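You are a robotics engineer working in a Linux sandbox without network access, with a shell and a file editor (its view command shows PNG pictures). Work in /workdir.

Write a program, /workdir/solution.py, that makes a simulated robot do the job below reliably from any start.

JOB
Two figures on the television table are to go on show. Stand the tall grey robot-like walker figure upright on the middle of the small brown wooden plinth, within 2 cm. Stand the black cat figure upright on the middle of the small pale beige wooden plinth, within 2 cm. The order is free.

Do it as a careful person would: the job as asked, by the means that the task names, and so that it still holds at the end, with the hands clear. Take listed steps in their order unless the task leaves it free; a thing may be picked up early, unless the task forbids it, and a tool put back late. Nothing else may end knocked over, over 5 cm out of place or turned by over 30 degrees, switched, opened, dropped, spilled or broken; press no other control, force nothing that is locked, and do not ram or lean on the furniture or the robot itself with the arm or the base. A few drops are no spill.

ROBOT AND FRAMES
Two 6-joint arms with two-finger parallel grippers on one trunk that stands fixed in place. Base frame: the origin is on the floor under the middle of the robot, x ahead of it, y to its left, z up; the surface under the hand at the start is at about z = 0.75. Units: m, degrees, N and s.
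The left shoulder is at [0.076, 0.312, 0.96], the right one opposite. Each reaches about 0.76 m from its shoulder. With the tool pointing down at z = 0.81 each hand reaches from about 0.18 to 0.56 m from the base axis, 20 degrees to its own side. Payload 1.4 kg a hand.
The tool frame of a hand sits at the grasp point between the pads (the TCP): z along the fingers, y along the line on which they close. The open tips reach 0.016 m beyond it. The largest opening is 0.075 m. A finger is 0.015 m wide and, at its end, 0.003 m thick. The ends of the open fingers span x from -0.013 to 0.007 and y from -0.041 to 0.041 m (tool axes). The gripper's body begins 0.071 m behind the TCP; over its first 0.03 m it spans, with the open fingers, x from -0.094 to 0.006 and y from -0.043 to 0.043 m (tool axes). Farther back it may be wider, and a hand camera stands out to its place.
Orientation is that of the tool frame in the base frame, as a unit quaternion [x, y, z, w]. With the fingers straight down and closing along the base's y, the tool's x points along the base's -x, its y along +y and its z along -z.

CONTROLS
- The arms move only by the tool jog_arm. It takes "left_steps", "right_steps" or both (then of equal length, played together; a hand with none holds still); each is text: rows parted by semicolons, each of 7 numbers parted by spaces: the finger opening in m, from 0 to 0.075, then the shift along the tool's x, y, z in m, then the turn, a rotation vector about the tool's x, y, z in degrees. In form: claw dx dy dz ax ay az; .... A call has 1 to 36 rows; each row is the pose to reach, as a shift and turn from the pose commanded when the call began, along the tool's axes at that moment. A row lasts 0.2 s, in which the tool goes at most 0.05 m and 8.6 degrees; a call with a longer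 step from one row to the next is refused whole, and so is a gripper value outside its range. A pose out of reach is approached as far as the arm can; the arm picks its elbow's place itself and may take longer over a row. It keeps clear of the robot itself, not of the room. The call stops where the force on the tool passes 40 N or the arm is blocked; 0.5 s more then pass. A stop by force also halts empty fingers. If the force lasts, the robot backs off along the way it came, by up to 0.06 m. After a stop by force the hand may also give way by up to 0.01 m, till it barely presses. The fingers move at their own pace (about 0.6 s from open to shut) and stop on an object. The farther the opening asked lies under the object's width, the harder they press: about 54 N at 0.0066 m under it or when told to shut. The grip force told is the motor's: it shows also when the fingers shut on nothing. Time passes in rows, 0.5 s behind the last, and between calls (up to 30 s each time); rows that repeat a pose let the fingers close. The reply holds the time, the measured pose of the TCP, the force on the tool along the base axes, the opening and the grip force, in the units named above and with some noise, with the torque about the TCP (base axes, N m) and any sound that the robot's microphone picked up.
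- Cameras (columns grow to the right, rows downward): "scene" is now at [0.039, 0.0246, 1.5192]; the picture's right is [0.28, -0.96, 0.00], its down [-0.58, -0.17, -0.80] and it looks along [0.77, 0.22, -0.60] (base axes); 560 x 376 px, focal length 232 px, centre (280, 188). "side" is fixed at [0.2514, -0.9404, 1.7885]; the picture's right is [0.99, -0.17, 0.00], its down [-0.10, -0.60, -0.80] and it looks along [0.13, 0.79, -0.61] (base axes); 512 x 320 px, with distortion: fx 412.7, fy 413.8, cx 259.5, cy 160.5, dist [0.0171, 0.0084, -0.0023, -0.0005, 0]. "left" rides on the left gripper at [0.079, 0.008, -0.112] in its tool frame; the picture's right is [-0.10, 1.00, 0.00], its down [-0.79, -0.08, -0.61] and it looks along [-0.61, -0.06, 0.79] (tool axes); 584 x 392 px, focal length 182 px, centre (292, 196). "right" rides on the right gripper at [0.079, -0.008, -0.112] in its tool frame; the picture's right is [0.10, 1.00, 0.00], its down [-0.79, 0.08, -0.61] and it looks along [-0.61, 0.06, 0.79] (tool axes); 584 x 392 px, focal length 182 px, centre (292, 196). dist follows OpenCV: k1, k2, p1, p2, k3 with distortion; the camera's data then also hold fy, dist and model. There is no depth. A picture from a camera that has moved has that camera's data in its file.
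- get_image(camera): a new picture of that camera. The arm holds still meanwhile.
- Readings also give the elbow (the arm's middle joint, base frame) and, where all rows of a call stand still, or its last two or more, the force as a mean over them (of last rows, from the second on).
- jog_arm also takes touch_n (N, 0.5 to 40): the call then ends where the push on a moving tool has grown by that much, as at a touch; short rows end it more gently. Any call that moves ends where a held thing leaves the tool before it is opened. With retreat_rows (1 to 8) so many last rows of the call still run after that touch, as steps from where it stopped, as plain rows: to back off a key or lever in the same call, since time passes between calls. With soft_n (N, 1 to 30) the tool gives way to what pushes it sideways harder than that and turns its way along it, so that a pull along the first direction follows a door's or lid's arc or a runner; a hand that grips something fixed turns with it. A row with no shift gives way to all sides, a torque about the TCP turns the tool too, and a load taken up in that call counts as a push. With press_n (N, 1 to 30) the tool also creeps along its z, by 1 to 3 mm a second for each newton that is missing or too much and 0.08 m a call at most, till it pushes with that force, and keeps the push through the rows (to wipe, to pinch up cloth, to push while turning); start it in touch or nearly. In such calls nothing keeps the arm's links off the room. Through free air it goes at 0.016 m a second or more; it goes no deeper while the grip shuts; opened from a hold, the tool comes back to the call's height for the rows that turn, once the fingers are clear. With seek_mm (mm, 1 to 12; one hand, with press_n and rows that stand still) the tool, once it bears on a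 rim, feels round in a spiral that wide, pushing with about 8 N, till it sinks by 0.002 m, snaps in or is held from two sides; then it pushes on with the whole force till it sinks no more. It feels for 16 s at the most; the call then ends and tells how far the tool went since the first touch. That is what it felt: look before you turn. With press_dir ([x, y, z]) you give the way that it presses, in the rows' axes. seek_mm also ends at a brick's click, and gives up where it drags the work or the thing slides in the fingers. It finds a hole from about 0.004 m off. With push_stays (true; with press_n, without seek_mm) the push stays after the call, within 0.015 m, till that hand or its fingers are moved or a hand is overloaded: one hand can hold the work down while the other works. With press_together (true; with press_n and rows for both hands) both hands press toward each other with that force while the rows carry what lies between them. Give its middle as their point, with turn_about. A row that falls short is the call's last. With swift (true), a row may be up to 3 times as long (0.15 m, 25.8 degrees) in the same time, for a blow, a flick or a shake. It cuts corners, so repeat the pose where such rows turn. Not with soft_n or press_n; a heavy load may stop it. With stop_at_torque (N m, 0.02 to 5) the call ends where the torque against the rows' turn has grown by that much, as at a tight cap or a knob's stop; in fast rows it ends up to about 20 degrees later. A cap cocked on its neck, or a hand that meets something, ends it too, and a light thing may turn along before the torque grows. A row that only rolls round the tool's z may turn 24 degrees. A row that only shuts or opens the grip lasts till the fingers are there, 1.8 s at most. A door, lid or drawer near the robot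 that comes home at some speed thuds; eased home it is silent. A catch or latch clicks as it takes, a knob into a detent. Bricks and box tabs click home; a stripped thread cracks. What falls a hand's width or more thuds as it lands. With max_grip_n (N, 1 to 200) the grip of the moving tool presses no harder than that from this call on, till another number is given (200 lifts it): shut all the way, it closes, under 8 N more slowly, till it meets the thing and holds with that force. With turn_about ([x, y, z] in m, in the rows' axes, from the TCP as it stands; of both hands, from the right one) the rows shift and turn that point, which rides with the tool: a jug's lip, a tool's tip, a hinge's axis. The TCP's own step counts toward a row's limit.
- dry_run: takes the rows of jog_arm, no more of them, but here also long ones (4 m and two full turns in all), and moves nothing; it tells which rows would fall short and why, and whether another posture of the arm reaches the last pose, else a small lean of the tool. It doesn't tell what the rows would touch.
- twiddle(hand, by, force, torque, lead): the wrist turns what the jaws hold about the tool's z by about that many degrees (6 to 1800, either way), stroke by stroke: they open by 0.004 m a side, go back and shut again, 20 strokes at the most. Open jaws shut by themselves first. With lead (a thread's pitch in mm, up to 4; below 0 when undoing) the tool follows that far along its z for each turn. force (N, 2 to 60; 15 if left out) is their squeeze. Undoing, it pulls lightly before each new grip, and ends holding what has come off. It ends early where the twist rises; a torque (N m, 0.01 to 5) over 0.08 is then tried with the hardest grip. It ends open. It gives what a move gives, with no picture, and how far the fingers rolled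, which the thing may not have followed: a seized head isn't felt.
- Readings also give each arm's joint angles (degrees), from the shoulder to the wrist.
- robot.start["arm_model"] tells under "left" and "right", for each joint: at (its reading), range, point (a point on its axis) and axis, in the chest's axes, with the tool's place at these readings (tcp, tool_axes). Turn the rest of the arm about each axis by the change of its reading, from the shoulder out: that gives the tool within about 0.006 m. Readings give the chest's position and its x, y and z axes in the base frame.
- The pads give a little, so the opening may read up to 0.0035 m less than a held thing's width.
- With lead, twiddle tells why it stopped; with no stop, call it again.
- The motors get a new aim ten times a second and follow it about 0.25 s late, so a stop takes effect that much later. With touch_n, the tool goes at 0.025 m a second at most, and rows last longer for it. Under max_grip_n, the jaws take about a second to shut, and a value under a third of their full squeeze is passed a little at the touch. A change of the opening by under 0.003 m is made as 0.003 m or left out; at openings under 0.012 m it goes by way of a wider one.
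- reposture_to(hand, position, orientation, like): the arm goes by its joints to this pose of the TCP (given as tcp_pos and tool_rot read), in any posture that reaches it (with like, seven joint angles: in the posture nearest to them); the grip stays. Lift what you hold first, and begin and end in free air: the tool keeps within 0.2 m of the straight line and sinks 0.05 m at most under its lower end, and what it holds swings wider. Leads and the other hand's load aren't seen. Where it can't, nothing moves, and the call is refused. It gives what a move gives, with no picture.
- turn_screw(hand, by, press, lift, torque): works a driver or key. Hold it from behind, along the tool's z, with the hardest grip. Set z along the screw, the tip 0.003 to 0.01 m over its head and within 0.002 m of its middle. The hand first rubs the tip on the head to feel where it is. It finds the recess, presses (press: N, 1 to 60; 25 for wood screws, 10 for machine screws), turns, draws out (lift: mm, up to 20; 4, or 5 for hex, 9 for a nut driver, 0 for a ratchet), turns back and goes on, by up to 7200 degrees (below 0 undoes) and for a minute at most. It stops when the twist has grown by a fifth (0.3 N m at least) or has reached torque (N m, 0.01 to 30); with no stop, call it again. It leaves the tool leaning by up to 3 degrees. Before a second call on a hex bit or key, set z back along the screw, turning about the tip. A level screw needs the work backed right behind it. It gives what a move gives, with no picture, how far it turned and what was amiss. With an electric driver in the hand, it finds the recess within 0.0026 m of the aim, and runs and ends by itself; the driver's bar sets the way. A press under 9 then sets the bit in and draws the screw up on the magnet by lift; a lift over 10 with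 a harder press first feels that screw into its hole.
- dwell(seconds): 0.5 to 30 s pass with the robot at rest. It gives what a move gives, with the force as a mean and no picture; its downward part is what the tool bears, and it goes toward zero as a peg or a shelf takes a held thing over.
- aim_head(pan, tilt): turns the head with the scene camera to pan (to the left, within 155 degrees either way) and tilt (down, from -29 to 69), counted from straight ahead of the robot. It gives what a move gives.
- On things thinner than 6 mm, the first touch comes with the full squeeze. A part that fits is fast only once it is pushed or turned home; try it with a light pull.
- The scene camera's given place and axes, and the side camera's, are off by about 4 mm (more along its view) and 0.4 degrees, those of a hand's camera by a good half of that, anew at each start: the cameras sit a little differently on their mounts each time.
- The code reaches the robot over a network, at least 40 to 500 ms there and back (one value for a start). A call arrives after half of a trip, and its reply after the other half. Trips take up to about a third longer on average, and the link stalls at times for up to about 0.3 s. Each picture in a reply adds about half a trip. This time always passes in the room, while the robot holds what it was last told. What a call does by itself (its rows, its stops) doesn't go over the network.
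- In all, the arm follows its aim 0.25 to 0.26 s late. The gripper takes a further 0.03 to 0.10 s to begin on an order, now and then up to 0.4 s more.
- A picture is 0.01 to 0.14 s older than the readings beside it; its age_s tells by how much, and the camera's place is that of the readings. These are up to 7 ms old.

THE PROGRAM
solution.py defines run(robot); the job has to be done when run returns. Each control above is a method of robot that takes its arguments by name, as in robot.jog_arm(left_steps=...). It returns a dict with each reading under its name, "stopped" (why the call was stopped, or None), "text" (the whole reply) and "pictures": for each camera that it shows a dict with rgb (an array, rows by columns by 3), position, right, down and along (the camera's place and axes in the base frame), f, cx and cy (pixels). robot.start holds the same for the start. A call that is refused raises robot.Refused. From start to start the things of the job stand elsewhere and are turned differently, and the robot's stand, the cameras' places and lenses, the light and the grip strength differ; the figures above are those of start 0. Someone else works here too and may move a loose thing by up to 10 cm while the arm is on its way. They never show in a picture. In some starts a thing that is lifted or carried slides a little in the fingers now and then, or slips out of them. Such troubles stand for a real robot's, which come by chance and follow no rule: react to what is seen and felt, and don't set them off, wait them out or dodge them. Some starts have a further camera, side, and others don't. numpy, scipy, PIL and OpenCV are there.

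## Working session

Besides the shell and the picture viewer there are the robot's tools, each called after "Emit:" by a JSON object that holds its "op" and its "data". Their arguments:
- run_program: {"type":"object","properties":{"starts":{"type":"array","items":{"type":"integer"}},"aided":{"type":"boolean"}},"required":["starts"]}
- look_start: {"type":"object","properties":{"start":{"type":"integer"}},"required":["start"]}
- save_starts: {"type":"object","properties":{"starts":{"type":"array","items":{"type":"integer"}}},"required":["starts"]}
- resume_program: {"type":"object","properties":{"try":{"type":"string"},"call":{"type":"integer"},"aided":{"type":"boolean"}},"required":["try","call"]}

Start 0 reads:
time_s: 0.0
left_tcp_pos: [0.2361, 0.4626, 1.0342]
left_tool_rot: [-0.004, 1.0, 0.003, -0.002]
left_ft_force: [0.4, -0.2, 0.2]
left_ft_torque: [0.03, 0.0, 0.02]
left_finger_gap: 0.0751
left_gripper_force: 0.0
left_joint angles: [-36.2, 1.4, 0.0, 90.8, 87.7, 90.5, -35.8]
left_elbow: [0.0811, 0.316, 1.224]
right_tcp_pos: [0.3976, -0.2996, 0.8843]
right_tool_rot: [0.0, 1.0, 0.005, 0.001]
right_ft_force: [-0.3, -0.3, 0.4]
right_ft_torque: [0.02, -0.02, 0.0]
right_finger_gap: 0.0751
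right_gripper_force: 0.0
right_joint angles: [-0.2, 26.8, 0.0, 93.3, 59.8, 89.4, -0.3]
right_elbow: [0.199, -0.3001, 1.1961]
chest position: [-0.0, -0.0, 0.96]
chest axes: [[1.0, 0.0, 0.0], [0.0, 1.0, 0.0], [0.0, 0.0, 1.0]]
head pan, tilt: [16.1, 37.2]
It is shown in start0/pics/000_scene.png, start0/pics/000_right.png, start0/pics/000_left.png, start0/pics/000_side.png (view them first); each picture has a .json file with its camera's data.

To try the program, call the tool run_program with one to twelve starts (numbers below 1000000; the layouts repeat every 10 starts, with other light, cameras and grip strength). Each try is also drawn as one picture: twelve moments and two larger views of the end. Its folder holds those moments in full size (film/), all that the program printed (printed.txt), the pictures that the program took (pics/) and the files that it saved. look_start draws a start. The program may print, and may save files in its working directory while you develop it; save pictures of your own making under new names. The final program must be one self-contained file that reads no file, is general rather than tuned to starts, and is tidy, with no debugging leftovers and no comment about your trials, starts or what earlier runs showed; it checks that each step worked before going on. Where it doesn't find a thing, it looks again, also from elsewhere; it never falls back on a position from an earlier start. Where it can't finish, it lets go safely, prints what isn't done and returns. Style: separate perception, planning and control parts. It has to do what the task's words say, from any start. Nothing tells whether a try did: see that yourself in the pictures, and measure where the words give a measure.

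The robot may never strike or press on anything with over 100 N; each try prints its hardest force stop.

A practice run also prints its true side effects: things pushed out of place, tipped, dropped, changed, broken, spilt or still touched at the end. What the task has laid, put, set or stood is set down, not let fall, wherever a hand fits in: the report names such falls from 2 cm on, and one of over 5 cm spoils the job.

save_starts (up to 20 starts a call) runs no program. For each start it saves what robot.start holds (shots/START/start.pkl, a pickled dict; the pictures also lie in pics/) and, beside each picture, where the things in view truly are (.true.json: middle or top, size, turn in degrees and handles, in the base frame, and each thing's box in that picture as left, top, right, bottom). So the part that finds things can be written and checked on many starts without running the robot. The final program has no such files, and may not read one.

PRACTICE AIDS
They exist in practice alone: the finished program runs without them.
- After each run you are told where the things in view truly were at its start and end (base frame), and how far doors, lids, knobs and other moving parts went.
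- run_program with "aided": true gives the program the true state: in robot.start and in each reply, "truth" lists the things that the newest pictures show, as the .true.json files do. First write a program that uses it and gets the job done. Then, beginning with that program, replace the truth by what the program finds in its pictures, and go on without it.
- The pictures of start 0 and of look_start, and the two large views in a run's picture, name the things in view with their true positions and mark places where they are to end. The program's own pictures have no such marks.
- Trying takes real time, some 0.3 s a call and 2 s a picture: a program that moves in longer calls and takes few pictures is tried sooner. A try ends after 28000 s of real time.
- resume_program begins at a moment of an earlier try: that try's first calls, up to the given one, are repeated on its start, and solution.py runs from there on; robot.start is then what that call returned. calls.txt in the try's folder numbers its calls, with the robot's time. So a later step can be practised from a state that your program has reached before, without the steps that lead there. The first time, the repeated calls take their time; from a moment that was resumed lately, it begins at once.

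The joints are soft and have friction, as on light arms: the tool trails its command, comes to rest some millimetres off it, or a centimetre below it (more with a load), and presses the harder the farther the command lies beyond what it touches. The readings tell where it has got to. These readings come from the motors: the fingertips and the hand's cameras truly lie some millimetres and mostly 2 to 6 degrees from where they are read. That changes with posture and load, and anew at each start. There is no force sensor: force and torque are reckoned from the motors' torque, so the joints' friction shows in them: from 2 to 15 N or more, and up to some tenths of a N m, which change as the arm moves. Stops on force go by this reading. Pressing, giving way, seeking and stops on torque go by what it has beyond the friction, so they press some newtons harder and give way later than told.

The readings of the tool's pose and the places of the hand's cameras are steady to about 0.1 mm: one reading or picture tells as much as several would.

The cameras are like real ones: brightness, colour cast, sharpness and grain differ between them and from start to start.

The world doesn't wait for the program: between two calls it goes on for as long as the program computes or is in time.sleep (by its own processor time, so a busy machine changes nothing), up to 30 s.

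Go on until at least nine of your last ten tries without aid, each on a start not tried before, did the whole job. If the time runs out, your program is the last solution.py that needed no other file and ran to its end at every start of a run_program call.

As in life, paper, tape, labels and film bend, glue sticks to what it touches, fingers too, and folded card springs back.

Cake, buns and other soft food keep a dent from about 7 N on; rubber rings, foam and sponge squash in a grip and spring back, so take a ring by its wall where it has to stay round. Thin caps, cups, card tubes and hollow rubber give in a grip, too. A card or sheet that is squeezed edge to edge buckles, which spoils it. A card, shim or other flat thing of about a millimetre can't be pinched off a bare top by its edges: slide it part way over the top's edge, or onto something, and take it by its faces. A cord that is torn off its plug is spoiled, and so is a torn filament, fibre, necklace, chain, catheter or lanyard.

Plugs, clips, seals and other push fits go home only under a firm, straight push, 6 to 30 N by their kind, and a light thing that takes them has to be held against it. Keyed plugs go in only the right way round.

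```bash
cd /workdir; ls -laR . | head -50; cat start0/pics/*.json; python3 -V; nproc; free -g
```

```text
.:
total 16
drwxr-xr-x  4 agent agent 4096 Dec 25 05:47 .
drwxr-xr-x 22 root  root  4096 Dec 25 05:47 ..
drwxr-xr-x  2 agent agent 4096 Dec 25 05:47 pics
drwxr-xr-x  3 agent agent 4096 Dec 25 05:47 start0

./pics:
total 8
drwxr-xr-x 2 agent agent 4096 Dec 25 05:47 .
drwxr-xr-x 4 agent agent 4096 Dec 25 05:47 ..

./start0:
total 12
drwxr-xr-x 3 agent agent 4096 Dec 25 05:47 .
drwxr-xr-x 4 agent agent 4096 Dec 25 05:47 ..
drwxr-xr-x 2 agent agent 4096 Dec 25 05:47 pics

./start0/pics:
total 1284
drwxr-xr-x 2 agent agent   4096 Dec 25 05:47 .
drwxr-xr-x 3 agent agent   4096 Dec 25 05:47 ..
-rw-r--r-- 1 agent agent    195 Jan  1  1970 000_left.json
-rw-r--r-- 1 agent agent 319072 Jan  1  1970 000_left.png
-rw-r--r-- 1 agent agent    198 Jan  1  1970 000_right.json
-rw-r--r-- 1 agent agent 312306 Jan  1  1970 000_right.png
-rw-r--r-- 1 agent agent    196 Jan  1  1970 000_scene.json
-rw-r--r-- 1 agent agent 380381 Jan  1  1970 000_scene.png
-rw-r--r-- 1 agent agent    275 Jan  1  1970 000_side.json
-rw-r--r-- 1 agent agent 272588 Jan  1  1970 000_side.png
{"position": [0.1564, 0.469, 1.1464], "right": [0.0932, 0.9956, 0.0061], "down": [0.79, -0.0776, 0.6082], "along": [0.606, -0.0518, -0.7937], "f": 181.8, "cx": 292.0, "cy": 196.0, "age_s": 0.043}{"position": [0.3172, -0.3093, 0.9955], "right": [-0.0958, 0.9954, 0.0092], "down": [0.7866, 0.0701, 0.6136], "along": [0.6101, 0.066, -0.7896], "f": 181.8, "cx": 292.0, "cy": 196.0, "age_s": 0.041}{"position": [0.039, 0.0246, 1.5192], "right": [0.2781, -0.9606, 0.0], "down": [-0.5802, -0.168, -0.7969], "along": [0.7655, 0.2216, -0.6041], "f": 231.6, "cx": 280.0, "cy": 188.0, "age_s": 0.027}{"position": [0.2514, -0.9404, 1.7885],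 "right": [0.9862, -0.1654, 0.0], "down": [-0.1001, -0.597, -0.796], "along": [0.1316, 0.785, -0.6053], "f": 412.7, "cx": 259.5, "cy": 160.5, "fy": 413.8, "dist": [0.0171, 0.0084, -0.0023, -0.0005, 0], "model": "radial", "age_s": 0.096}Python 3.13.15
2
               total        used        free      shared  buff/cache   available
Mem:               3           0           3           0           0           3
Swap:              0           0           0
```

View /workdir/start0/pics/000_scene.png

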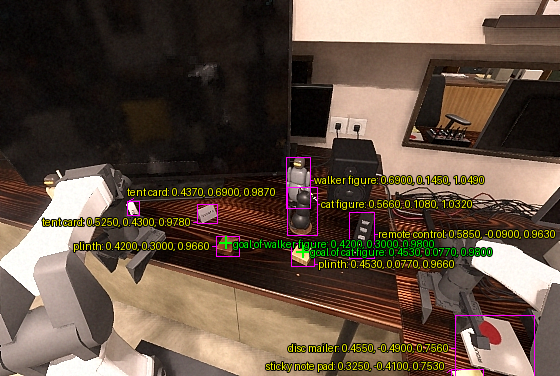

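View /workdir/start0/pics/000_right.png

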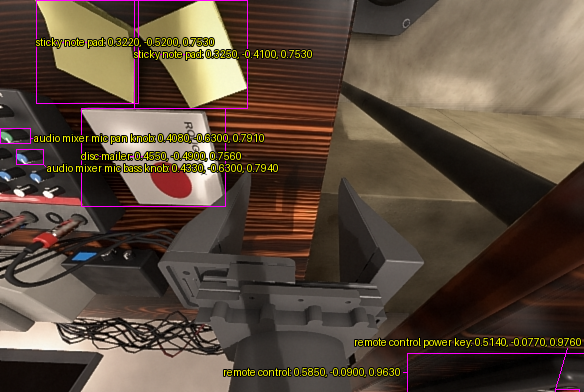

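View /workdir/start0/pics/000_left.png

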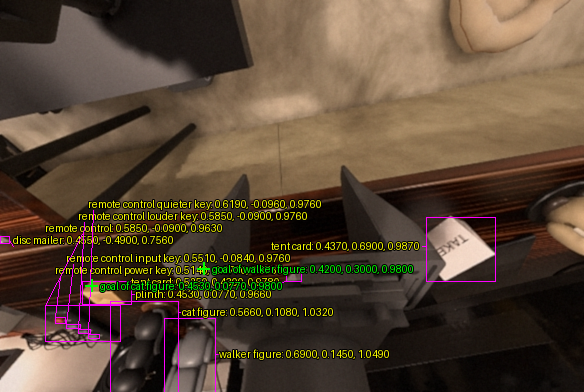

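View /workdir/start0/pics/000_side.png

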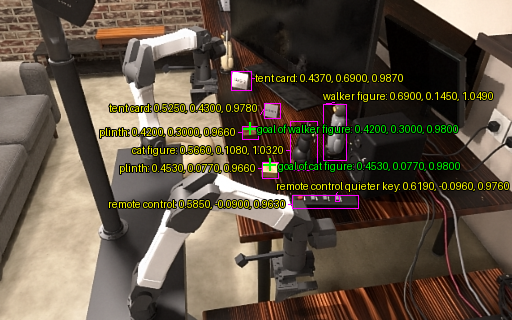

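Emit:
{"op": "save_starts", "data": {"starts": [0,1,2,3,4,5,6,7,8,9,10,11,12,13,14,15,16,17,18,19]}}

```text
shots/0: start.pkl, pics/000_scene.true.json, pics/000_right.true.json, pics/000_left.true.json, pics/000_side.true.json
shots/1: start.pkl, pics/000_scene.true.json, pics/000_right.true.json, pics/000_left.true.json, pics/000_side.true.json
shots/2: start.pkl, pics/000_scene.true.json, pics/000_right.true.json, pics/000_left.true.json, pics/000_side.true.json
shots/3: start.pkl, pics/000_scene.true.json, pics/000_right.true.json, pics/000_left.true.json, pics/000_side.true.json
shots/4: start.pkl, pics/000_scene.true.json, pics/000_right.true.json, pics/000_left.true.json, pics/000_side.true.json
shots/5: start.pkl, pics/000_scene.true.json, pics/000_right.true.json, pics/000_left.true.json, pics/000_side.true.json
shots/6: start.pkl, pics/000_scene.true.json, pics/000_right.true.json, pics/000_left.true.json, pics/000_side.true.json
shots/7: start.pkl, pics/000_scene.true.json, pics/000_right.true.json, pics/000_left.true.json, pics/000_side.true.json
shots/8: start.pkl, pics/000_scene.true.json, pics/000_right.true.json, pics/000_left.true.json, pics/000_side.true.json
shots/9: start.pkl, pics/000_scene.true.json, pics/000_right.true.json, pics/000_left.true.json, pics/000_side.true.json
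shots/10: start.pkl, pics/000_scene.true.json, pics/000_right.true.json, pics/000_left.true.json, pics/000_side.true.json
shots/11: start.pkl, pics/000_scene.true.json, pics/000_right.true.json, pics/000_left.true.json, pics/000_side.true.json
shots/12: start.pkl, pics/000_scene.true.json, pics/000_right.true.json, pics/000_left.true.json, pics/000_side.true.json
shots/13: start.pkl, pics/000_scene.true.json, pics/000_right.true.json, pics/000_left.true.json, pics/000_side.true.json
shots/14: start.pkl, pics/000_scene.true.json, pics/000_right.true.json, pics/000_left.true.json, pics/000_side.true.json
shots/15: start.pkl, pics/000_scene.true.json, pics/000_right.true.json, pics/000_left.true.json, pics/000_side.true.json
shots/16: start.pkl, pics/000_scene.true.json, pics/000_right.true.json, pics/000_left.true.json, pics/000_side.true.json
shots/17: start.pkl, pics/000_scene.true.json, pics/000_right.true.json, pics/000_left.true.json, pics/000_side.true.json
shots/18: start.pkl, pics/000_scene.true.json, pics/000_right.true.json, pics/000_left.true.json, pics/000_side.true.json
shots/19: start.pkl, pics/000_scene.true.json, pics/000_right.true.json, pics/000_left.true.json, pics/000_side.true.json
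```

```bash
cd /workdir; ls -R shots/0; cat shots/0/pics/000_scene.true.json; python3 -c "
import pickle,pprint
s=pickle.load(open('shots/0/start.pkl','rb'))
for k,v in s.items():
    if k=='pictures':
        for c,p in v.items(): print(c,{a:(b if a!='rgb' else b.shape) for a,b in p.items()})
    else: print(k); pprint.pprint(v,width=200)
"; pip list 2>/dev/null
```

```text
shots/0:
pics
start.pkl

shots/0/pics:
000_left.json
000_left.png
000_left.true.json
000_right.json
000_right.png
000_right.true.json
000_scene.json
000_scene.png
000_scene.true.json
000_side.json
000_side.png
000_side.true.json
{"time_s": 0.0, "things": [{"name": "walker figure", "centre": [0.69, 0.145, 1.049], "size": [0.091, 0.08, 0.188], "yaw": -100.0, "tilt": 0, "foot_top_z": [0.955, 1.143], "box": [286, 157, 310, 208]}, {"name": "plinth", "centre": [0.42, 0.3, 0.966], "size": [0.05, 0.05, 0.022], "yaw": 0.0, "tilt": 0, "foot_top_z": [0.955, 0.977], "box": [216, 236, 239, 256]}, {"name": "cat figure", "centre": [0.566, 0.108, 1.032], "size": [0.079, 0.074, 0.154], "yaw": 70.0, "tilt": 0, "foot_top_z": [0.955, 1.109], "box": [287, 187, 317, 235]}, {"name": "plinth", "centre": [0.453, 0.077, 0.966], "size": [0.05, 0.05, 0.022], "yaw": -15.0, "tilt": 0, "foot_top_z": [0.955, 0.977], "box": [291, 243, 314, 266]}, {"name": "sticky note pad", "centre": [0.325, -0.41, 0.753], "size": [0.076, 0.076, 0.006], "yaw": -70.0, "tilt": 0, "foot_top_z": [0.75, 0.756], "box": [451, 369, 483, 376]}, {"name": "disc mailer", "centre": [0.455, -0.49, 0.756], "size": [0.15, 0.15, 0.012], "yaw": 2.0, "tilt": 0, "foot_top_z": [0.75, 0.762], "box": [455, 315, 534, 376]}, {"name": "sticky note pad", "centre": [0.322, -0.52, 0.753], "size": [0.076, 0.076, 0.006], "yaw": -115.0, "tilt": 0, "foot_top_z": [0.75, 0.756]}, {"name":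 "remote control power key", "centre": [0.514, -0.077, 0.976], "moves": "slides", "axis": [0.0, 0.0, -1.0], "now": -0.0, "shut_open": [0.0, 0.003]}, {"name": "remote control input key", "centre": [0.551, -0.084, 0.976], "moves": "slides", "axis": [0.0, 0.0, -1.0], "now": -0.0, "shut_open": [0.0, 0.003]}, {"name": "remote control", "centre": [0.585, -0.09, 0.963], "size": [0.045, 0.19, 0.017], "yaw": 80.0, "tilt": 0, "foot_top_z": [0.955, 0.972], "box": [349, 212, 374, 258]}, {"name": "remote control louder key", "centre": [0.585, -0.09, 0.976], "moves": "slides", "axis": [0.0, 0.0, -1.0], "now": -0.0, "shut_open": [0.0, 0.003]}, {"name": "tent card", "centre": [0.525, 0.43, 0.978], "size": [0.055, 0.036, 0.047], "yaw": -35.0, "tilt": 0, "foot_top_z": [0.955, 1.002], "box": [197, 204, 217, 223]}, {"name": "tent card", "centre": [0.437, 0.69, 0.987], "size": [0.075, 0.036, 0.064], "yaw": -35.0, "tilt": 0, "foot_top_z": [0.955, 1.019], "box": [127, 201, 139, 215]}, {"name": "remote control quieter key", "centre": [0.619, -0.096, 0.976], "moves": "slides", "axis": [0.0, 0.0, -1.0], "now": -0.0, "shut_open": [0.0, 0.003]}, {"name": "audio mixer mic pan knob", "centre": [0.408, -0.63, 0.791], "handles": [[0.408, -0.63, 0.793]], "moves": "turns", "axis": [0.11, 0.0, -0.99], "pivot": [0.409, -0.63, 0.784], "now": 135.0, "shut_open": [0.0, 270.0]}, {"name": "audio mixer mic bass knob", "centre": [0.433, -0.63, 0.794], "handles": [[0.433, -0.63, 0.795]], "moves": "turns", "axis": [0.11, 0.0, -0.99], "pivot": [0.434, -0.63, 0.786], "now": 135.0, "shut_open": [0.0, 270.0]}]}stopped
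None
text
('time_s: 0.0\n'
 'left_tcp_pos: [0.2361, 0.4626, 1.0342]\n'
 'left_tool_rot: [-0.004, 1.0, 0.003, -0.002]\n'
 'left_ft_force: [0.4, -0.2, 0.2]\n'
 'left_ft_torque: [0.03, 0.0, 0.02]\n'
 'left_finger_gap: 0.0751\n'
 'left_gripper_force: 0.0\n'
 'left_joint angles: [-36.2, 1.4, 0.0, 90.8, 87.7, 90.5, -35.8]\n'
 'left_elbow: [0.0811, 0.316, 1.224]\n'
 'right_tcp_pos: [0.3976, -0.2996, 0.8843]\n'
 'right_tool_rot: [0.0, 1.0, 0.005, 0.001]\n'
 'right_ft_force: [-0.3, -0.3, 0.4]\n'
 'right_ft_torque: [0.02, -0.02, 0.0]\n'
 'right_finger_gap: 0.0751\n'
 'right_gripper_force: 0.0\n'
 'right_joint angles: [-0.2, 26.8, 0.0, 93.3, 59.8, 89.4, -0.3]\n'
 'right_elbow: [0.199, -0.3001, 1.1961]\n'
 'chest position: [-0.0, -0.0, 0.96]\n'
 'chest axes: [[1.0, 0.0, 0.0], [0.0, 1.0, 0.0], [0.0, 0.0, 1.0]]\n'
 'head pan, tilt: [16.1, 37.2]')
time_s
0.0
left_tcp_pos
[0.2361, 0.4626, 1.0342]
left_tool_rot
[-0.004, 1.0, 0.003, -0.002]
left_ft_force
[0.4, -0.2, 0.2]
left_ft_torque
[0.03, 0.0, 0.02]
left_finger_gap
0.0751
left_gripper_force
0.0
left_joint angles
[-36.2, 1.4, 0.0, 90.8, 87.7, 90.5, -35.8]
left_elbow
[0.0811, 0.316, 1.224]
right_tcp_pos
[0.3976, -0.2996, 0.8843]
right_tool_rot
[0.0, 1.0, 0.005, 0.001]
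right_ft_force
[-0.3, -0.3, 0.4]
right_ft_torque
[0.02, -0.02, 0.0]
right_finger_gap
0.0751
right_gripper_force
0.0
right_joint angles
[-0.2, 26.8, 0.0, 93.3, 59.8, 89.4, -0.3]
right_elbow
[0.199, -0.3001, 1.1961]
chest position
[-0.0, -0.0, 0.96]
chest axes
[[1.0, 0.0, 0.0], [0.0, 1.0, 0.0], [0.0, 0.0, 1.0]]
head pan, tilt
[16.1, 37.2]
scene {'position': array([0.039 , 0.0246, 1.5192]), 'right': array([ 0.2781, -0.9606,  0.    ]), 'down': array([-0.5802, -0.168 , -0.7969]), 'along': array([ 0.7655,  0.2216, -0.6041]), 'f': 231.6, 'cx': 280.0, 'cy': 188.0, 'age_s': 0.027, 'rgb': (376, 560, 3)}
right {'position': array([ 0.3172, -0.3093,  0.9955]), 'right': array([-0.0958,  0.9954,  0.0092]), 'down': array([0.7866, 0.0701, 0.6136]), 'along': array([ 0.6101,  0.066 , -0.7896]), 'f': 181.8, 'cx': 292.0, 'cy': 196.0, 'age_s': 0.041, 'rgb': (392, 584, 3)}
left {'position': array([0.1564, 0.469 , 1.1464]), 'right': array([0.0932, 0.9956, 0.0061]), 'down': array([ 0.79  , -0.0776,  0.6082]), 'along': array([ 0.606 , -0.0518, -0.7937]), 'f': 181.8, 'cx': 292.0, 'cy': 196.0, 'age_s': 0.043, 'rgb': (392, 584, 3)}
side {'position': array([ 0.2514, -0.9404,  1.7885]), 'right': array([ 0.9862, -0.1654,  0.    ]), 'down': array([-0.1001, -0.597 , -0.796 ]), 'along': array([ 0.1316,  0.785 , -0.6053]), 'f': 412.7, 'cx': 259.5, 'cy': 160.5, 'fy': 413.8, 'dist': array([ 0.0171,  0.0084, -0.0023, -0.0005,  0.    ]), 'model': 'radial', 'age_s': 0.096, 'rgb': (320, 512, 3)}
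arm_model
{'left': {'at': [-36.22, 1.39, 0.0, 90.84, 87.71, 90.46, -35.84],
          'axis': [[0.0, 0.0, -1.0], [-0.5909, 0.8068, 0.0], [0.0, 0.0, 0.0], [-0.5909, 0.8068, 0.0], [-0.5909, 0.8068, 0.0], [0.8068, 0.5909, 0.0011], [0.0039, -0.0072, 1.0]],
          'point': [[0.06, 0.3, -0.0409], [0.0762, 0.3118, 0.0], [0.0762, 0.3118, 0.0], [0.0813, 0.3156, 0.2639], [0.2807, 0.4616, 0.3143], [0.3126, 0.485, 0.2404], [0.2806, 0.4619, 0.205]],
          'range': [[-148.0, 173.0], [-88.0, 118.0], [0.0, 0.0], [2.0, 175.0], [-88.0, 88.0], [2.0, 178.0], [-118.0, 118.0]],
          'slides': [False, False, False, False, False, False, False],
          'tcp': [0.2361, 0.4626, 0.0742],
          'tool_axes': [[-1.0, -0.0067, 0.0039], [-0.0066, 1.0, 0.0072], [-0.0039, 0.0072, -1.0]]},
 'right': {'at': [-0.21, 26.83, 0.0, 93.27, 59.83, 89.41, -0.26],
           'axis': [[0.0, 0.0, 1.0], [0.0037, 1.0, 0.0], [0.0, 0.0, 0.0], [0.0037, 1.0, 0.0], [0.0037, 1.0, 0.0], [-1.0, 0.0037, -0.0012], [0.0013, 0.0103, -0.9999]],
           'point': [[0.06, -0.3, -0.0409], [0.08, -0.3, 0.0], [0.08, -0.3, 0.0], [0.1992, -0.3005, 0.2356], [0.4412, -0.3014, 0.1646], [0.4808, -0.3016, 0.0907], [0.4413, -0.301, 0.0553]],
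           'range': [[-148.0, 173.0], [-88.0, 118.0], [0.0, 0.0], [2.0, 175.0], [-88.0, 88.0], [2.0, 178.0], [-118.0, 118.0]],
           'slides': [False, False, False, False, False, False, False],
           'tcp': [0.3975, -0.2997, -0.0757],
           'tool_axes': [[-1.0, -0.0008, -0.0013], [-0.0008, 0.9999, 0.0103], [0.0013, 0.0103, -0.9999]]}}
```

```bash
cd /workdir; python3 -c "
import pickle,json,glob
for i in range(20):
    s=pickle.load(open(f'shots/{i}/start.pkl','rb'))
    print(i,list(s['pictures']),s['left_tcp_pos'],s['right_tcp_pos'],s['head pan, tilt'],s['chest position'],s['pictures']['scene']['f'],s['pictures']['scene']['position'], s['pictures']['left']['f'], s['pictures']['scene']['rgb'].shape)
    seen={}
    for f in glob.glob(f'shots/{i}/pics/*.true.json'):
        for t in json.load(open(f))['things']:
            if 'size' in t and t['centre'][2]>0.85: seen[(t['name'],tuple(t['centre']))]=t
    for k,t in sorted(seen.items()): print('    ',t['name'],t['centre'],t['size'],t['yaw'],t['tilt'],t['foot_top_z'])
"; python3 -c "
import cv2,scipy,numpy,PIL;print(cv2.__version__,scipy.__version__,numpy.__version__,PIL.__version__)"; python3 -c "import torch"; python3 -c "import sklearn"; python3 -c "import matplotlib"; which gcc g++ cc
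```

```text
0 ['scene', 'right', 'left', 'side'] [0.2361, 0.4626, 1.0342] [0.3976, -0.2996, 0.8843] [16.1, 37.2] [-0.0, -0.0, 0.96] 231.6 [0.039  0.0246 1.5192] 181.8 (376, 560, 3)
     cat figure [0.566, 0.108, 1.032] [0.079, 0.074, 0.154] 70.0 0 [0.955, 1.109]
     plinth [0.42, 0.3, 0.966] [0.05, 0.05, 0.022] 0.0 0 [0.955, 0.977]
     plinth [0.453, 0.077, 0.966] [0.05, 0.05, 0.022] -15.0 0 [0.955, 0.977]
     remote control [0.585, -0.09, 0.963] [0.045, 0.19, 0.017] 80.0 0 [0.955, 0.972]
     tent card [0.437, 0.69, 0.987] [0.075, 0.036, 0.064] -35.0 0 [0.955, 1.019]
     tent card [0.525, 0.43, 0.978] [0.055, 0.036, 0.047] -35.0 0 [0.955, 1.002]
     walker figure [0.69, 0.145, 1.049] [0.091, 0.08, 0.188] -100.0 0 [0.955, 1.143]
1 ['scene', 'right', 'left', 'side'] [0.3063, 0.2999, 1.033] [0.2376, -0.4615, 1.0343] [-11.5, 52.8] [0.0001, 0.0002, 0.9601] 228.5 [ 0.0276 -0.0149  1.4974] 181.8 (376, 560, 3)
     cat figure [0.562, -0.116, 1.032] [0.079, 0.074, 0.154] 118.0 0 [0.955, 1.109]
     plinth [0.395, -0.114, 0.966] [0.05, 0.05, 0.022] 17.0 0 [0.955, 0.977]
     plinth [0.42, 0.1, 0.966] [0.05, 0.05, 0.022] 0.0 0 [0.955, 0.977]
     remote control [0.585, -0.29, 0.963] [0.045, 0.19, 0.017] 80.0 0 [0.955, 0.972]
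     television [0.643, 0.48, 1.266] [1.0, 0.2, 0.622] -70.0 0 [0.955, 1.577]
     tent card [0.437, 0.49, 0.987] [0.075, 0.036, 0.064] -35.0 0 [0.955, 1.019]
     tent card [0.525, 0.23, 0.978] [0.055, 0.036, 0.047] -35.0 0 [0.955, 1.002]
     walker figure [0.398, 0.649, 1.059] [0.091, 0.078, 0.207] -70.0 0 [0.955, 1.162]
     walker figure [0.69, -0.055, 1.049] [0.091, 0.08, 0.188] -100.0 0 [0.955, 1.143]
2 ['scene', 'right', 'left', 'side'] [0.2373, 0.4638, 1.0347] [0.3782, -0.4085, 0.8851] [5.2, 46.7] [0.0001, -0.0, 0.96] 266.7 [0.0344 0.0074 1.5057] 181.8 (376, 560, 3)
     cat figure [0.577, 0.001, 1.032] [0.079, 0.074, 0.154] -127.0 0 [0.955, 1.109]
     plinth [0.42, 0.2, 0.966] [0.05, 0.05, 0.022] 0.0 0 [0.955, 0.977]
     plinth [0.466, 0.01, 0.966] [0.05, 0.05, 0.022] -114.0 0 [0.955, 0.977]
     remote control [0.585, -0.19, 0.963] [0.045, 0.19, 0.017] 80.0 0 [0.955, 0.972]
     tent card [0.437, 0.59, 0.987] [0.075, 0.036, 0.064] -35.0 0 [0.955, 1.019]
     tent card [0.525, 0.33, 0.978] [0.055, 0.036, 0.047] -35.0 0 [0.955, 1.002]
     walker figure [0.398, 0.749, 1.059] [0.091, 0.078, 0.207] -70.0 0 [0.955, 1.162]
     walker figure [0.69, 0.045, 1.049] [0.091, 0.08, 0.188] -100.0 0 [0.955, 1.143]
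3 ['scene', 'right', 'left', 'side'] [0.2372, 0.4636, 1.0344] [0.3981, -0.2989, 0.8854] [22.1, 51.4] [0.0, 0.0001, 0.96] 250.9 [0.0249 0.0287 1.4993] 181.8 (376, 560, 3)
     cat figure [0.536, 0.022, 1.032] [0.079, 0.074, 0.154] -82.0 0 [0.955, 1.109]
     plinth [0.419, 0.063, 0.966] [0.05, 0.05, 0.022] 84.0 0 [0.955, 0.977]
     plinth [0.42, 0.25, 0.966] [0.05, 0.05, 0.022] 0.0 0 [0.955, 0.977]
     remote control [0.585, -0.14, 0.963] [0.045, 0.19, 0.017] 80.0 0 [0.955, 0.972]
     tent card [0.437, 0.64, 0.987] [0.075, 0.036, 0.064] -35.0 0 [0.955, 1.019]
     tent card [0.525, 0.38, 0.978] [0.055, 0.036, 0.047] -35.0 0 [0.955, 1.002]
     walker figure [0.398, 0.799, 1.059] [0.091, 0.078, 0.207] -70.0 0 [0.955, 1.162]
     walker figure [0.69, 0.095, 1.049] [0.091, 0.08, 0.188] -100.0 0 [0.955, 1.143]
4 ['scene', 'right', 'left', 'side'] [0.2363, 0.4633, 1.0346] [0.378, -0.4084, 0.885] [7.6, 35.3] [-0.0, 0.0, 0.9598] 230.9 [0.0421 0.0118 1.5227] 181.8 (376, 560, 3)
     cat figure [0.488, -0.085, 1.032] [0.079, 0.074, 0.154] 147.0 0 [0.955, 1.109]
     plinth [0.42, 0.2, 0.966] [0.05, 0.05, 0.022] 0.0 0 [0.955, 0.977]
     plinth [0.433, 0.015, 0.966] [0.05, 0.05, 0.022] -1.0 0 [0.955, 0.977]
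     remote control [0.585, -0.19, 0.963] [0.045, 0.19, 0.017] 80.0 0 [0.955, 0.972]
     tent card [0.437, 0.59, 0.987] [0.075, 0.036, 0.064] -35.0 0 [0.955, 1.019]
     tent card [0.525, 0.33, 0.978] [0.055, 0.036, 0.047] -35.0 0 [0.955, 1.002]
     walker figure [0.398, 0.749, 1.059] [0.091, 0.078, 0.207] -70.0 0 [0.955, 1.162]
     walker figure [0.69, 0.045, 1.049] [0.091, 0.08, 0.188] -100.0 0 [0.955, 1.143]
5 ['scene', 'right', 'left', 'side'] [0.2354, 0.4598, 1.0352] [0.3773, -0.4088, 0.8847] [4.2, 41.9] [0.0002, 0.0, 0.96] 216.2 [0.0385 0.0062 1.5128] 181.8 (376, 560, 3)
     cat figure [0.555, 0.007, 1.032] [0.079, 0.074, 0.154] 178.0 0 [0.955, 1.109]
     plinth [0.42, 0.2, 0.966] [0.05, 0.05, 0.022] 0.0 0 [0.955, 0.977]
     plinth [0.459, 0.008, 0.966] [0.05, 0.05, 0.022] 64.0 0 [0.955, 0.977]
     remote control [0.585, -0.19, 0.963] [0.045, 0.19, 0.017] 80.0 0 [0.955, 0.972]
     tent card [0.437, 0.59, 0.987] [0.075, 0.036, 0.064] -35.0 0 [0.955, 1.019]
     tent card [0.525, 0.33, 0.978] [0.055, 0.036, 0.047] -35.0 0 [0.955, 1.002]
     walker figure [0.398, 0.749, 1.059] [0.091, 0.078, 0.207] -70.0 0 [0.955, 1.162]
     walker figure [0.69, 0.045, 1.049] [0.091, 0.08, 0.188] -100.0 0 [0.955, 1.143]
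6 ['scene', 'right', 'left', 'side'] [0.2363, 0.4634, 1.0346] [0.3748, -0.4072, 0.8846] [-3.6, 46.5] [0.0, 0.0, 0.9598] 259.6 [ 0.0348 -0.005   1.506 ] 181.8 (376, 560, 3)
     cat figure [0.559, -0.078, 1.032] [0.079, 0.074, 0.154] 159.0 0 [0.955, 1.109]
     plinth [0.42, 0.2, 0.966] [0.05, 0.05, 0.022] 0.0 0 [0.955, 0.977]
     plinth [0.446, 0.023, 0.966] [0.05, 0.05, 0.022] 34.0 0 [0.955, 0.977]
     remote control [0.585, -0.19, 0.963] [0.045, 0.19, 0.017] 80.0 0 [0.955, 0.972]
     tent card [0.437, 0.59, 0.987] [0.075, 0.036, 0.064] -35.0 0 [0.955, 1.019]
     tent card [0.525, 0.33, 0.978] [0.055, 0.036, 0.047] -35.0 0 [0.955, 1.002]
     walker figure [0.398, 0.749, 1.059] [0.091, 0.078, 0.207] -70.0 0 [0.955, 1.162]
     walker figure [0.702, 0.008, 1.049] [0.091, 0.08, 0.188] -2.0 0 [0.955, 1.143]
7 ['scene', 'right', 'left', 'side'] [0.306, 0.3001, 1.0321] [0.2364, -0.4632, 1.0342] [6.9, 45.9] [0.0001, 0.0002, 0.96] 213.8 [0.0349 0.0097 1.5069] 181.8 (376, 560, 3)
     cat figure [0.531, -0.09, 1.032] [0.079, 0.074, 0.154] 1.0 0 [0.955, 1.109]
     plinth [0.42, 0.1, 0.966] [0.05, 0.05, 0.022] 0.0 0 [0.955, 0.977]
     plinth [0.428, -0.124, 0.966] [0.05, 0.05, 0.022] 17.0 0 [0.955, 0.977]
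     remote control [0.585, -0.29, 0.963] [0.045, 0.19, 0.017] 80.0 0 [0.955, 0.972]
     television [0.643, 0.48, 1.266] [1.0, 0.2, 0.622] -70.0 0 [0.955, 1.577]
     tent card [0.437, 0.49, 0.987] [0.075, 0.036, 0.064] -35.0 0 [0.955, 1.019]
     tent card [0.525, 0.23, 0.978] [0.055, 0.036, 0.047] -35.0 0 [0.955, 1.002]
     walker figure [0.398, 0.649, 1.059] [0.091, 0.078, 0.207] -70.0 0 [0.955, 1.162]
     walker figure [0.69, -0.055, 1.049] [0.091, 0.08, 0.188] -100.0 0 [0.955, 1.143]
8 ['scene', 'right', 'left', 'side'] [0.3063, 0.3002, 1.033] [0.2362, -0.4623, 1.0343] [-21.5, 41.0] [-0.0001, -0.0, 0.96] 210.3 [ 0.0333 -0.0313  1.5141] 181.8 (376, 560, 3)
     cat figure [0.562, -0.104, 1.032] [0.079, 0.074, 0.154] 144.0 0 [0.955, 1.109]
     plinth [0.413, -0.113, 0.966] [0.05, 0.05, 0.022] -20.0 0 [0.955, 0.977]
     plinth [0.42, 0.1, 0.966] [0.05, 0.05, 0.022] 0.0 0 [0.955, 0.977]
     remote control [0.585, -0.29, 0.963] [0.045, 0.19, 0.017] 80.0 0 [0.955, 0.972]
     television [0.643, 0.48, 1.266] [1.0, 0.2, 0.622] -70.0 0 [0.955, 1.577]
     tent card [0.437, 0.49, 0.987] [0.075, 0.036, 0.064] -35.0 0 [0.955, 1.019]
     tent card [0.525, 0.23, 0.978] [0.055, 0.036, 0.047] -35.0 0 [0.955, 1.002]
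     walker figure [0.398, 0.649, 1.059] [0.091, 0.078, 0.207] -70.0 0 [0.955, 1.162]
     walker figure [0.69, -0.055, 1.049] [0.091, 0.08, 0.188] -100.0 0 [0.955, 1.143]
9 ['scene', 'right', 'left', 'side'] [0.2365, 0.4633, 1.0343] [0.3782, -0.4088, 0.8847] [-6.4, 52.3] [-0.0, -0.0001, 0.9599] 238.0 [ 0.0291 -0.0084  1.4981] 181.8 (376, 560, 3)
     cat figure [0.611, -0.089, 1.032] [0.079, 0.074, 0.154] -3.0 0 [0.955, 1.109]
     plinth [0.42, 0.2, 0.966] [0.05, 0.05, 0.022] 0.0 0 [0.955, 0.977]
     plinth [0.428, 0.015, 0.966] [0.05, 0.05, 0.022] -39.0 0 [0.955, 0.977]
     remote control [0.585, -0.19, 0.963] [0.045, 0.19, 0.017] 80.0 0 [0.955, 0.972]
     tent card [0.437, 0.59, 0.987] [0.075, 0.036, 0.064] -35.0 0 [0.955, 1.019]
     tent card [0.525, 0.33, 0.978] [0.055, 0.036, 0.047] -35.0 0 [0.955, 1.002]
     walker figure [0.398, 0.749, 1.059] [0.091, 0.078, 0.207] -70.0 0 [0.955, 1.162]
     walker figure [0.69, 0.045, 1.049] [0.091, 0.08, 0.188] -100.0 0 [0.955, 1.143]
10 ['scene', 'right', 'left', 'side'] [0.2359, 0.4629, 1.0343] [0.3973, -0.3003, 0.8842] [10.5, 46.8] [0.0002, 0.0001, 0.96] 264.2 [0.0337 0.0147 1.5051] 181.8 (376, 560, 3)
     cat figure [0.566, 0.108, 1.032] [0.079, 0.074, 0.154] 70.0 0 [0.955, 1.109]
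     plinth [0.42, 0.3, 0.966] [0.05, 0.05, 0.022] 0.0 0 [0.955, 0.977]
     plinth [0.453, 0.077, 0.966] [0.05, 0.05, 0.022] -15.0 0 [0.955, 0.977]
     remote control [0.585, -0.09, 0.963] [0.045, 0.19, 0.017] 80.0 0 [0.955, 0.972]
     tent card [0.437, 0.69, 0.987] [0.075, 0.036, 0.064] -35.0 0 [0.955, 1.019]
     tent card [0.525, 0.43, 0.978] [0.055, 0.036, 0.047] -35.0 0 [0.955, 1.002]
     walker figure [0.69, 0.145, 1.049] [0.091, 0.08, 0.188] -100.0 0 [0.955, 1.143]
11 ['scene', 'right', 'left', 'side'] [0.3061, 0.3, 1.0334] [0.2376, -0.4616, 1.0343] [5.4, 52.1] [-0.0, 0.0, 0.9601] 237.8 [0.0294 0.0072 1.4983] 181.8 (376, 560, 3)
     cat figure [0.562, -0.116, 1.032] [0.079, 0.074, 0.154] 118.0 0 [0.955, 1.109]
     plinth [0.395, -0.114, 0.966] [0.05, 0.05, 0.022] 17.0 0 [0.955, 0.977]
     plinth [0.42, 0.1, 0.966] [0.05, 0.05, 0.022] 0.0 0 [0.955, 0.977]
     remote control [0.585, -0.29, 0.963] [0.045, 0.19, 0.017] 80.0 0 [0.955, 0.972]
     television [0.643, 0.48, 1.266] [1.0, 0.2, 0.622] -70.0 0 [0.955, 1.577]
     tent card [0.437, 0.49, 0.987] [0.075, 0.036, 0.064] -35.0 0 [0.955, 1.019]
     tent card [0.525, 0.23, 0.978] [0.055, 0.036, 0.047] -35.0 0 [0.955, 1.002]
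     walker figure [0.398, 0.649, 1.059] [0.091, 0.078, 0.207] -70.0 0 [0.955, 1.162]
     walker figure [0.69, -0.055, 1.049] [0.091, 0.08, 0.188] -100.0 0 [0.955, 1.143]
12 ['scene', 'right', 'left', 'side'] [0.2371, 0.4637, 1.0349] [0.3782, -0.4081, 0.8842] [25.7, 52.0] [-0.0, 0.0001, 0.96] 231.7 [0.0223 0.0329 1.4985] 181.8 (376, 560, 3)
     cat figure [0.577, 0.001, 1.032] [0.079, 0.074, 0.154] -127.0 0 [0.955, 1.109]
     plinth [0.42, 0.2, 0.966] [0.05, 0.05, 0.022] 0.0 0 [0.955, 0.977]
     plinth [0.466, 0.01, 0.966] [0.05, 0.05, 0.022] -114.0 0 [0.955, 0.977]
     remote control [0.585, -0.19, 0.963] [0.045, 0.19, 0.017] 80.0 0 [0.955, 0.972]
     tent card [0.437, 0.59, 0.987] [0.075, 0.036, 0.064] -35.0 0 [0.955, 1.019]
     tent card [0.525, 0.33, 0.978] [0.055, 0.036, 0.047] -35.0 0 [0.955, 1.002]
     walker figure [0.398, 0.749, 1.059] [0.091, 0.078, 0.207] -70.0 0 [0.955, 1.162]
     walker figure [0.69, 0.045, 1.049] [0.091, 0.08, 0.188] -100.0 0 [0.955, 1.143]
13 ['scene', 'right', 'left', 'side'] [0.2368, 0.464, 1.0345] [0.3983, -0.3009, 0.8855] [20.5, 47.7] [0.0002, 0.0, 0.9601] 221.0 [0.0289 0.028  1.5044] 181.8 (376, 560, 3)
     cat figure [0.536, 0.022, 1.032] [0.079, 0.074, 0.154] -82.0 0 [0.955, 1.109]
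     plinth [0.419, 0.063, 0.966] [0.05, 0.05, 0.022] 84.0 0 [0.955, 0.977]
     plinth [0.42, 0.25, 0.966] [0.05, 0.05, 0.022] 0.0 0 [0.955, 0.977]
     remote control [0.585, -0.14, 0.963] [0.045, 0.19, 0.017] 80.0 0 [0.955, 0.972]
     tent card [0.437, 0.64, 0.987] [0.075, 0.036, 0.064] -35.0 0 [0.955, 1.019]
     tent card [0.525, 0.38, 0.978] [0.055, 0.036, 0.047] -35.0 0 [0.955, 1.002]
     walker figure [0.398, 0.799, 1.059] [0.091, 0.078, 0.207] -70.0 0 [0.955, 1.162]
     walker figure [0.69, 0.095, 1.049] [0.091, 0.08, 0.188] -100.0 0 [0.955, 1.143]
14 ['scene', 'right', 'left', 'side'] [0.2364, 0.4632, 1.0346] [0.3784, -0.4066, 0.884] [11.3, 36.4] [0.0001, 0.0001, 0.9599] 214.7 [0.0406 0.0173 1.5209] 181.8 (376, 560, 3)
     cat figure [0.488, -0.085, 1.032] [0.079, 0.074, 0.154] 147.0 0 [0.955, 1.109]
     plinth [0.42, 0.2, 0.966] [0.05, 0.05, 0.022] 0.0 0 [0.955, 0.977]
     plinth [0.433, 0.015, 0.966] [0.05, 0.05, 0.022] -1.0 0 [0.955, 0.977]
     remote control [0.585, -0.19, 0.963] [0.045, 0.19, 0.017] 80.0 0 [0.955, 0.972]
     tent card [0.437, 0.59, 0.987] [0.075, 0.036, 0.064] -35.0 0 [0.955, 1.019]
     tent card [0.525, 0.33, 0.978] [0.055, 0.036, 0.047] -35.0 0 [0.955, 1.002]
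     walker figure [0.398, 0.749, 1.059] [0.091, 0.078, 0.207] -70.0 0 [0.955, 1.162]
     walker figure [0.69, 0.045, 1.049] [0.091, 0.08, 0.188] -100.0 0 [0.955, 1.143]
15 ['scene', 'right', 'left', 'side'] [0.2357, 0.4592, 1.0347] [0.3773, -0.4077, 0.8851] [1.0, 38.6] [0.0002, 0.0001, 0.9601] 214.7 [4.0900e-02 1.5000e-03 1.5176e+00] 181.8 (376, 560, 3)
     cat figure [0.555, 0.007, 1.032] [0.079, 0.074, 0.154] 178.0 0 [0.955, 1.109]
     plinth [0.42, 0.2, 0.966] [0.05, 0.05, 0.022] 0.0 0 [0.955, 0.977]
     plinth [0.459, 0.008, 0.966] [0.05, 0.05, 0.022] 64.0 0 [0.955, 0.977]
     remote control [0.585, -0.19, 0.963] [0.045, 0.19, 0.017] 80.0 0 [0.955, 0.972]
     tent card [0.437, 0.59, 0.987] [0.075, 0.036, 0.064] -35.0 0 [0.955, 1.019]
     tent card [0.525, 0.33, 0.978] [0.055, 0.036, 0.047] -35.0 0 [0.955, 1.002]
     walker figure [0.398, 0.749, 1.059] [0.091, 0.078, 0.207] -70.0 0 [0.955, 1.162]
     walker figure [0.69, 0.045, 1.049] [0.091, 0.08, 0.188] -100.0 0 [0.955, 1.143]
16 ['scene', 'right', 'left', 'side'] [0.2366, 0.4629, 1.0346] [0.3754, -0.4078, 0.8853] [12.2, 45.1] [0.0, 0.0, 0.9599] 274.8 [0.0342 0.0173 1.508 ] 181.8 (376, 560, 3)
     cat figure [0.559, -0.078, 1.032] [0.079, 0.074, 0.154] 159.0 0 [0.955, 1.109]
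     plinth [0.42, 0.2, 0.966] [0.05, 0.05, 0.022] 0.0 0 [0.955, 0.977]
     plinth [0.446, 0.023, 0.966] [0.05, 0.05, 0.022] 34.0 0 [0.955, 0.977]
     remote control [0.585, -0.19, 0.963] [0.045, 0.19, 0.017] 80.0 0 [0.955, 0.972]
     tent card [0.437, 0.59, 0.987] [0.075, 0.036, 0.064] -35.0 0 [0.955, 1.019]
     tent card [0.525, 0.33, 0.978] [0.055, 0.036, 0.047] -35.0 0 [0.955, 1.002]
     walker figure [0.398, 0.749, 1.059] [0.091, 0.078, 0.207] -70.0 0 [0.955, 1.162]
     walker figure [0.702, 0.008, 1.049] [0.091, 0.08, 0.188] -2.0 0 [0.955, 1.143]
17 ['scene', 'right', 'left', 'side'] [0.3063, 0.3001, 1.0324] [0.2366, -0.4633, 1.0345] [-3.0, 49.8] [-0.0, -0.0, 0.9601] 266.3 [ 0.0319 -0.0041  1.5014] 181.8 (376, 560, 3)
     cat figure [0.531, -0.09, 1.032] [0.079, 0.074, 0.154] 1.0 0 [0.955, 1.109]
     plinth [0.42, 0.1, 0.966] [0.05, 0.05, 0.022] 0.0 0 [0.955, 0.977]
     plinth [0.428, -0.124, 0.966] [0.05, 0.05, 0.022] 17.0 0 [0.955, 0.977]
     remote control [0.585, -0.29, 0.963] [0.045, 0.19, 0.017] 80.0 0 [0.955, 0.972]
     television [0.643, 0.48, 1.266] [1.0, 0.2, 0.622] -70.0 0 [0.955, 1.577]
     tent card [0.437, 0.49, 0.987] [0.075, 0.036, 0.064] -35.0 0 [0.955, 1.019]
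     tent card [0.525, 0.23, 0.978] [0.055, 0.036, 0.047] -35.0 0 [0.955, 1.002]
     walker figure [0.398, 0.649, 1.059] [0.091, 0.078, 0.207] -70.0 0 [0.955, 1.162]
     walker figure [0.69, -0.055, 1.049] [0.091, 0.08, 0.188] -100.0 0 [0.955, 1.143]
18 ['scene', 'right', 'left', 'side'] [0.3061, 0.3004, 1.0332] [0.2363, -0.4624, 1.0342] [-9.3, 45.4] [-0.0, -0.0001, 0.9599] 277.1 [ 0.0348 -0.0132  1.5076] 181.8 (376, 560, 3)
     cat figure [0.562, -0.104, 1.032] [0.079, 0.074, 0.154] 144.0 0 [0.955, 1.109]
     plinth [0.413, -0.113, 0.966] [0.05, 0.05, 0.022] -20.0 0 [0.955, 0.977]
     plinth [0.42, 0.1, 0.966] [0.05, 0.05, 0.022] 0.0 0 [0.955, 0.977]
     remote control [0.585, -0.29, 0.963] [0.045, 0.19, 0.017] 80.0 0 [0.955, 0.972]
     television [0.643, 0.48, 1.266] [1.0, 0.2, 0.622] -70.0 0 [0.955, 1.577]
     tent card [0.437, 0.49, 0.987] [0.075, 0.036, 0.064] -35.0 0 [0.955, 1.019]
     tent card [0.525, 0.23, 0.978] [0.055, 0.036, 0.047] -35.0 0 [0.955, 1.002]
     walker figure [0.398, 0.649, 1.059] [0.091, 0.078, 0.207] -70.0 0 [0.955, 1.162]
     walker figure [0.69, -0.055, 1.049] [0.091, 0.08, 0.188] -100.0 0 [0.955, 1.143]
19 ['scene', 'right', 'left', 'side'] [0.2367, 0.4626, 1.0343] [0.3791, -0.4066, 0.8845] [-0.1, 43.4] [0.0, -0.0001, 0.9599] 275.6 [ 3.7500e-02 -2.0000e-04  1.5105e+00] 181.8 (376, 560, 3)
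     cat figure [0.611, -0.089, 1.032] [0.079, 0.074, 0.154] -3.0 0 [0.955, 1.109]
     plinth [0.42, 0.2, 0.966] [0.05, 0.05, 0.022] 0.0 0 [0.955, 0.977]
     plinth [0.428, 0.015, 0.966] [0.05, 0.05, 0.022] -39.0 0 [0.955, 0.977]
     remote control [0.585, -0.19, 0.963] [0.045, 0.19, 0.017] 80.0 0 [0.955, 0.972]
     tent card [0.437, 0.59, 0.987] [0.075, 0.036, 0.064] -35.0 0 [0.955, 1.019]
     tent card [0.525, 0.33, 0.978] [0.055, 0.036, 0.047] -35.0 0 [0.955, 1.002]
     walker figure [0.398, 0.749, 1.059] [0.091, 0.078, 0.207] -70.0 0 [0.955, 1.162]
     walker figure [0.69, 0.045, 1.049] [0.091, 0.08, 0.188] -100.0 0 [0.955, 1.143]
4.12.0 1.16.1 2.3.5 12.3.0Traceback (most recent call last):
  File "<string>", line 1, in <module>
    import torch
ModuleNotFoundError: No module named 'torch'
Traceback (most recent call last):
  File "<string>", line 1, in <module>
    import sklearn
ModuleNotFoundError: No module named 'sklearn'
Traceback (most recent call last):
  File "<string>", line 1, in <module>
    import matplotlib
ModuleNotFoundError: No module named 'matplotlib'
which: no gcc in (/usr/local/sbin:/usr/local/bin:/usr/sbin:/usr/bin:/sbin:/bin)
which: no g++ in (/usr/local/sbin:/usr/local/bin:/usr/sbin:/usr/bin:/sbin:/bin)
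which: no cc in (/usr/local/sbin:/usr/local/bin:/usr/sbin:/usr/bin:/sbin:/bin)
```

```bash
cd /workdir; mkdir -p v; python3 -c "
import pickle,numpy as np,cv2
for g in range(2):
  ims=[]
  for i in range(g*10,g*10+10):
    s=pickle.load(open(f'shots/{i}/start.pkl','rb'))
    im=s['pictures']['scene']['rgb'][:,:,::-1].copy()
    cv2.putText(im,str(i),(5,25),0,0.8,(0,255,0),2)
    ims.append(im)
  ims+=[ims[0]*0]*2
  cv2.imwrite(f'v/scenes{g}.png',np.vstack([np.hstack(ims[r*3:r*3+3]) for r in range(4)]))
"
```

```text
(no output)
```

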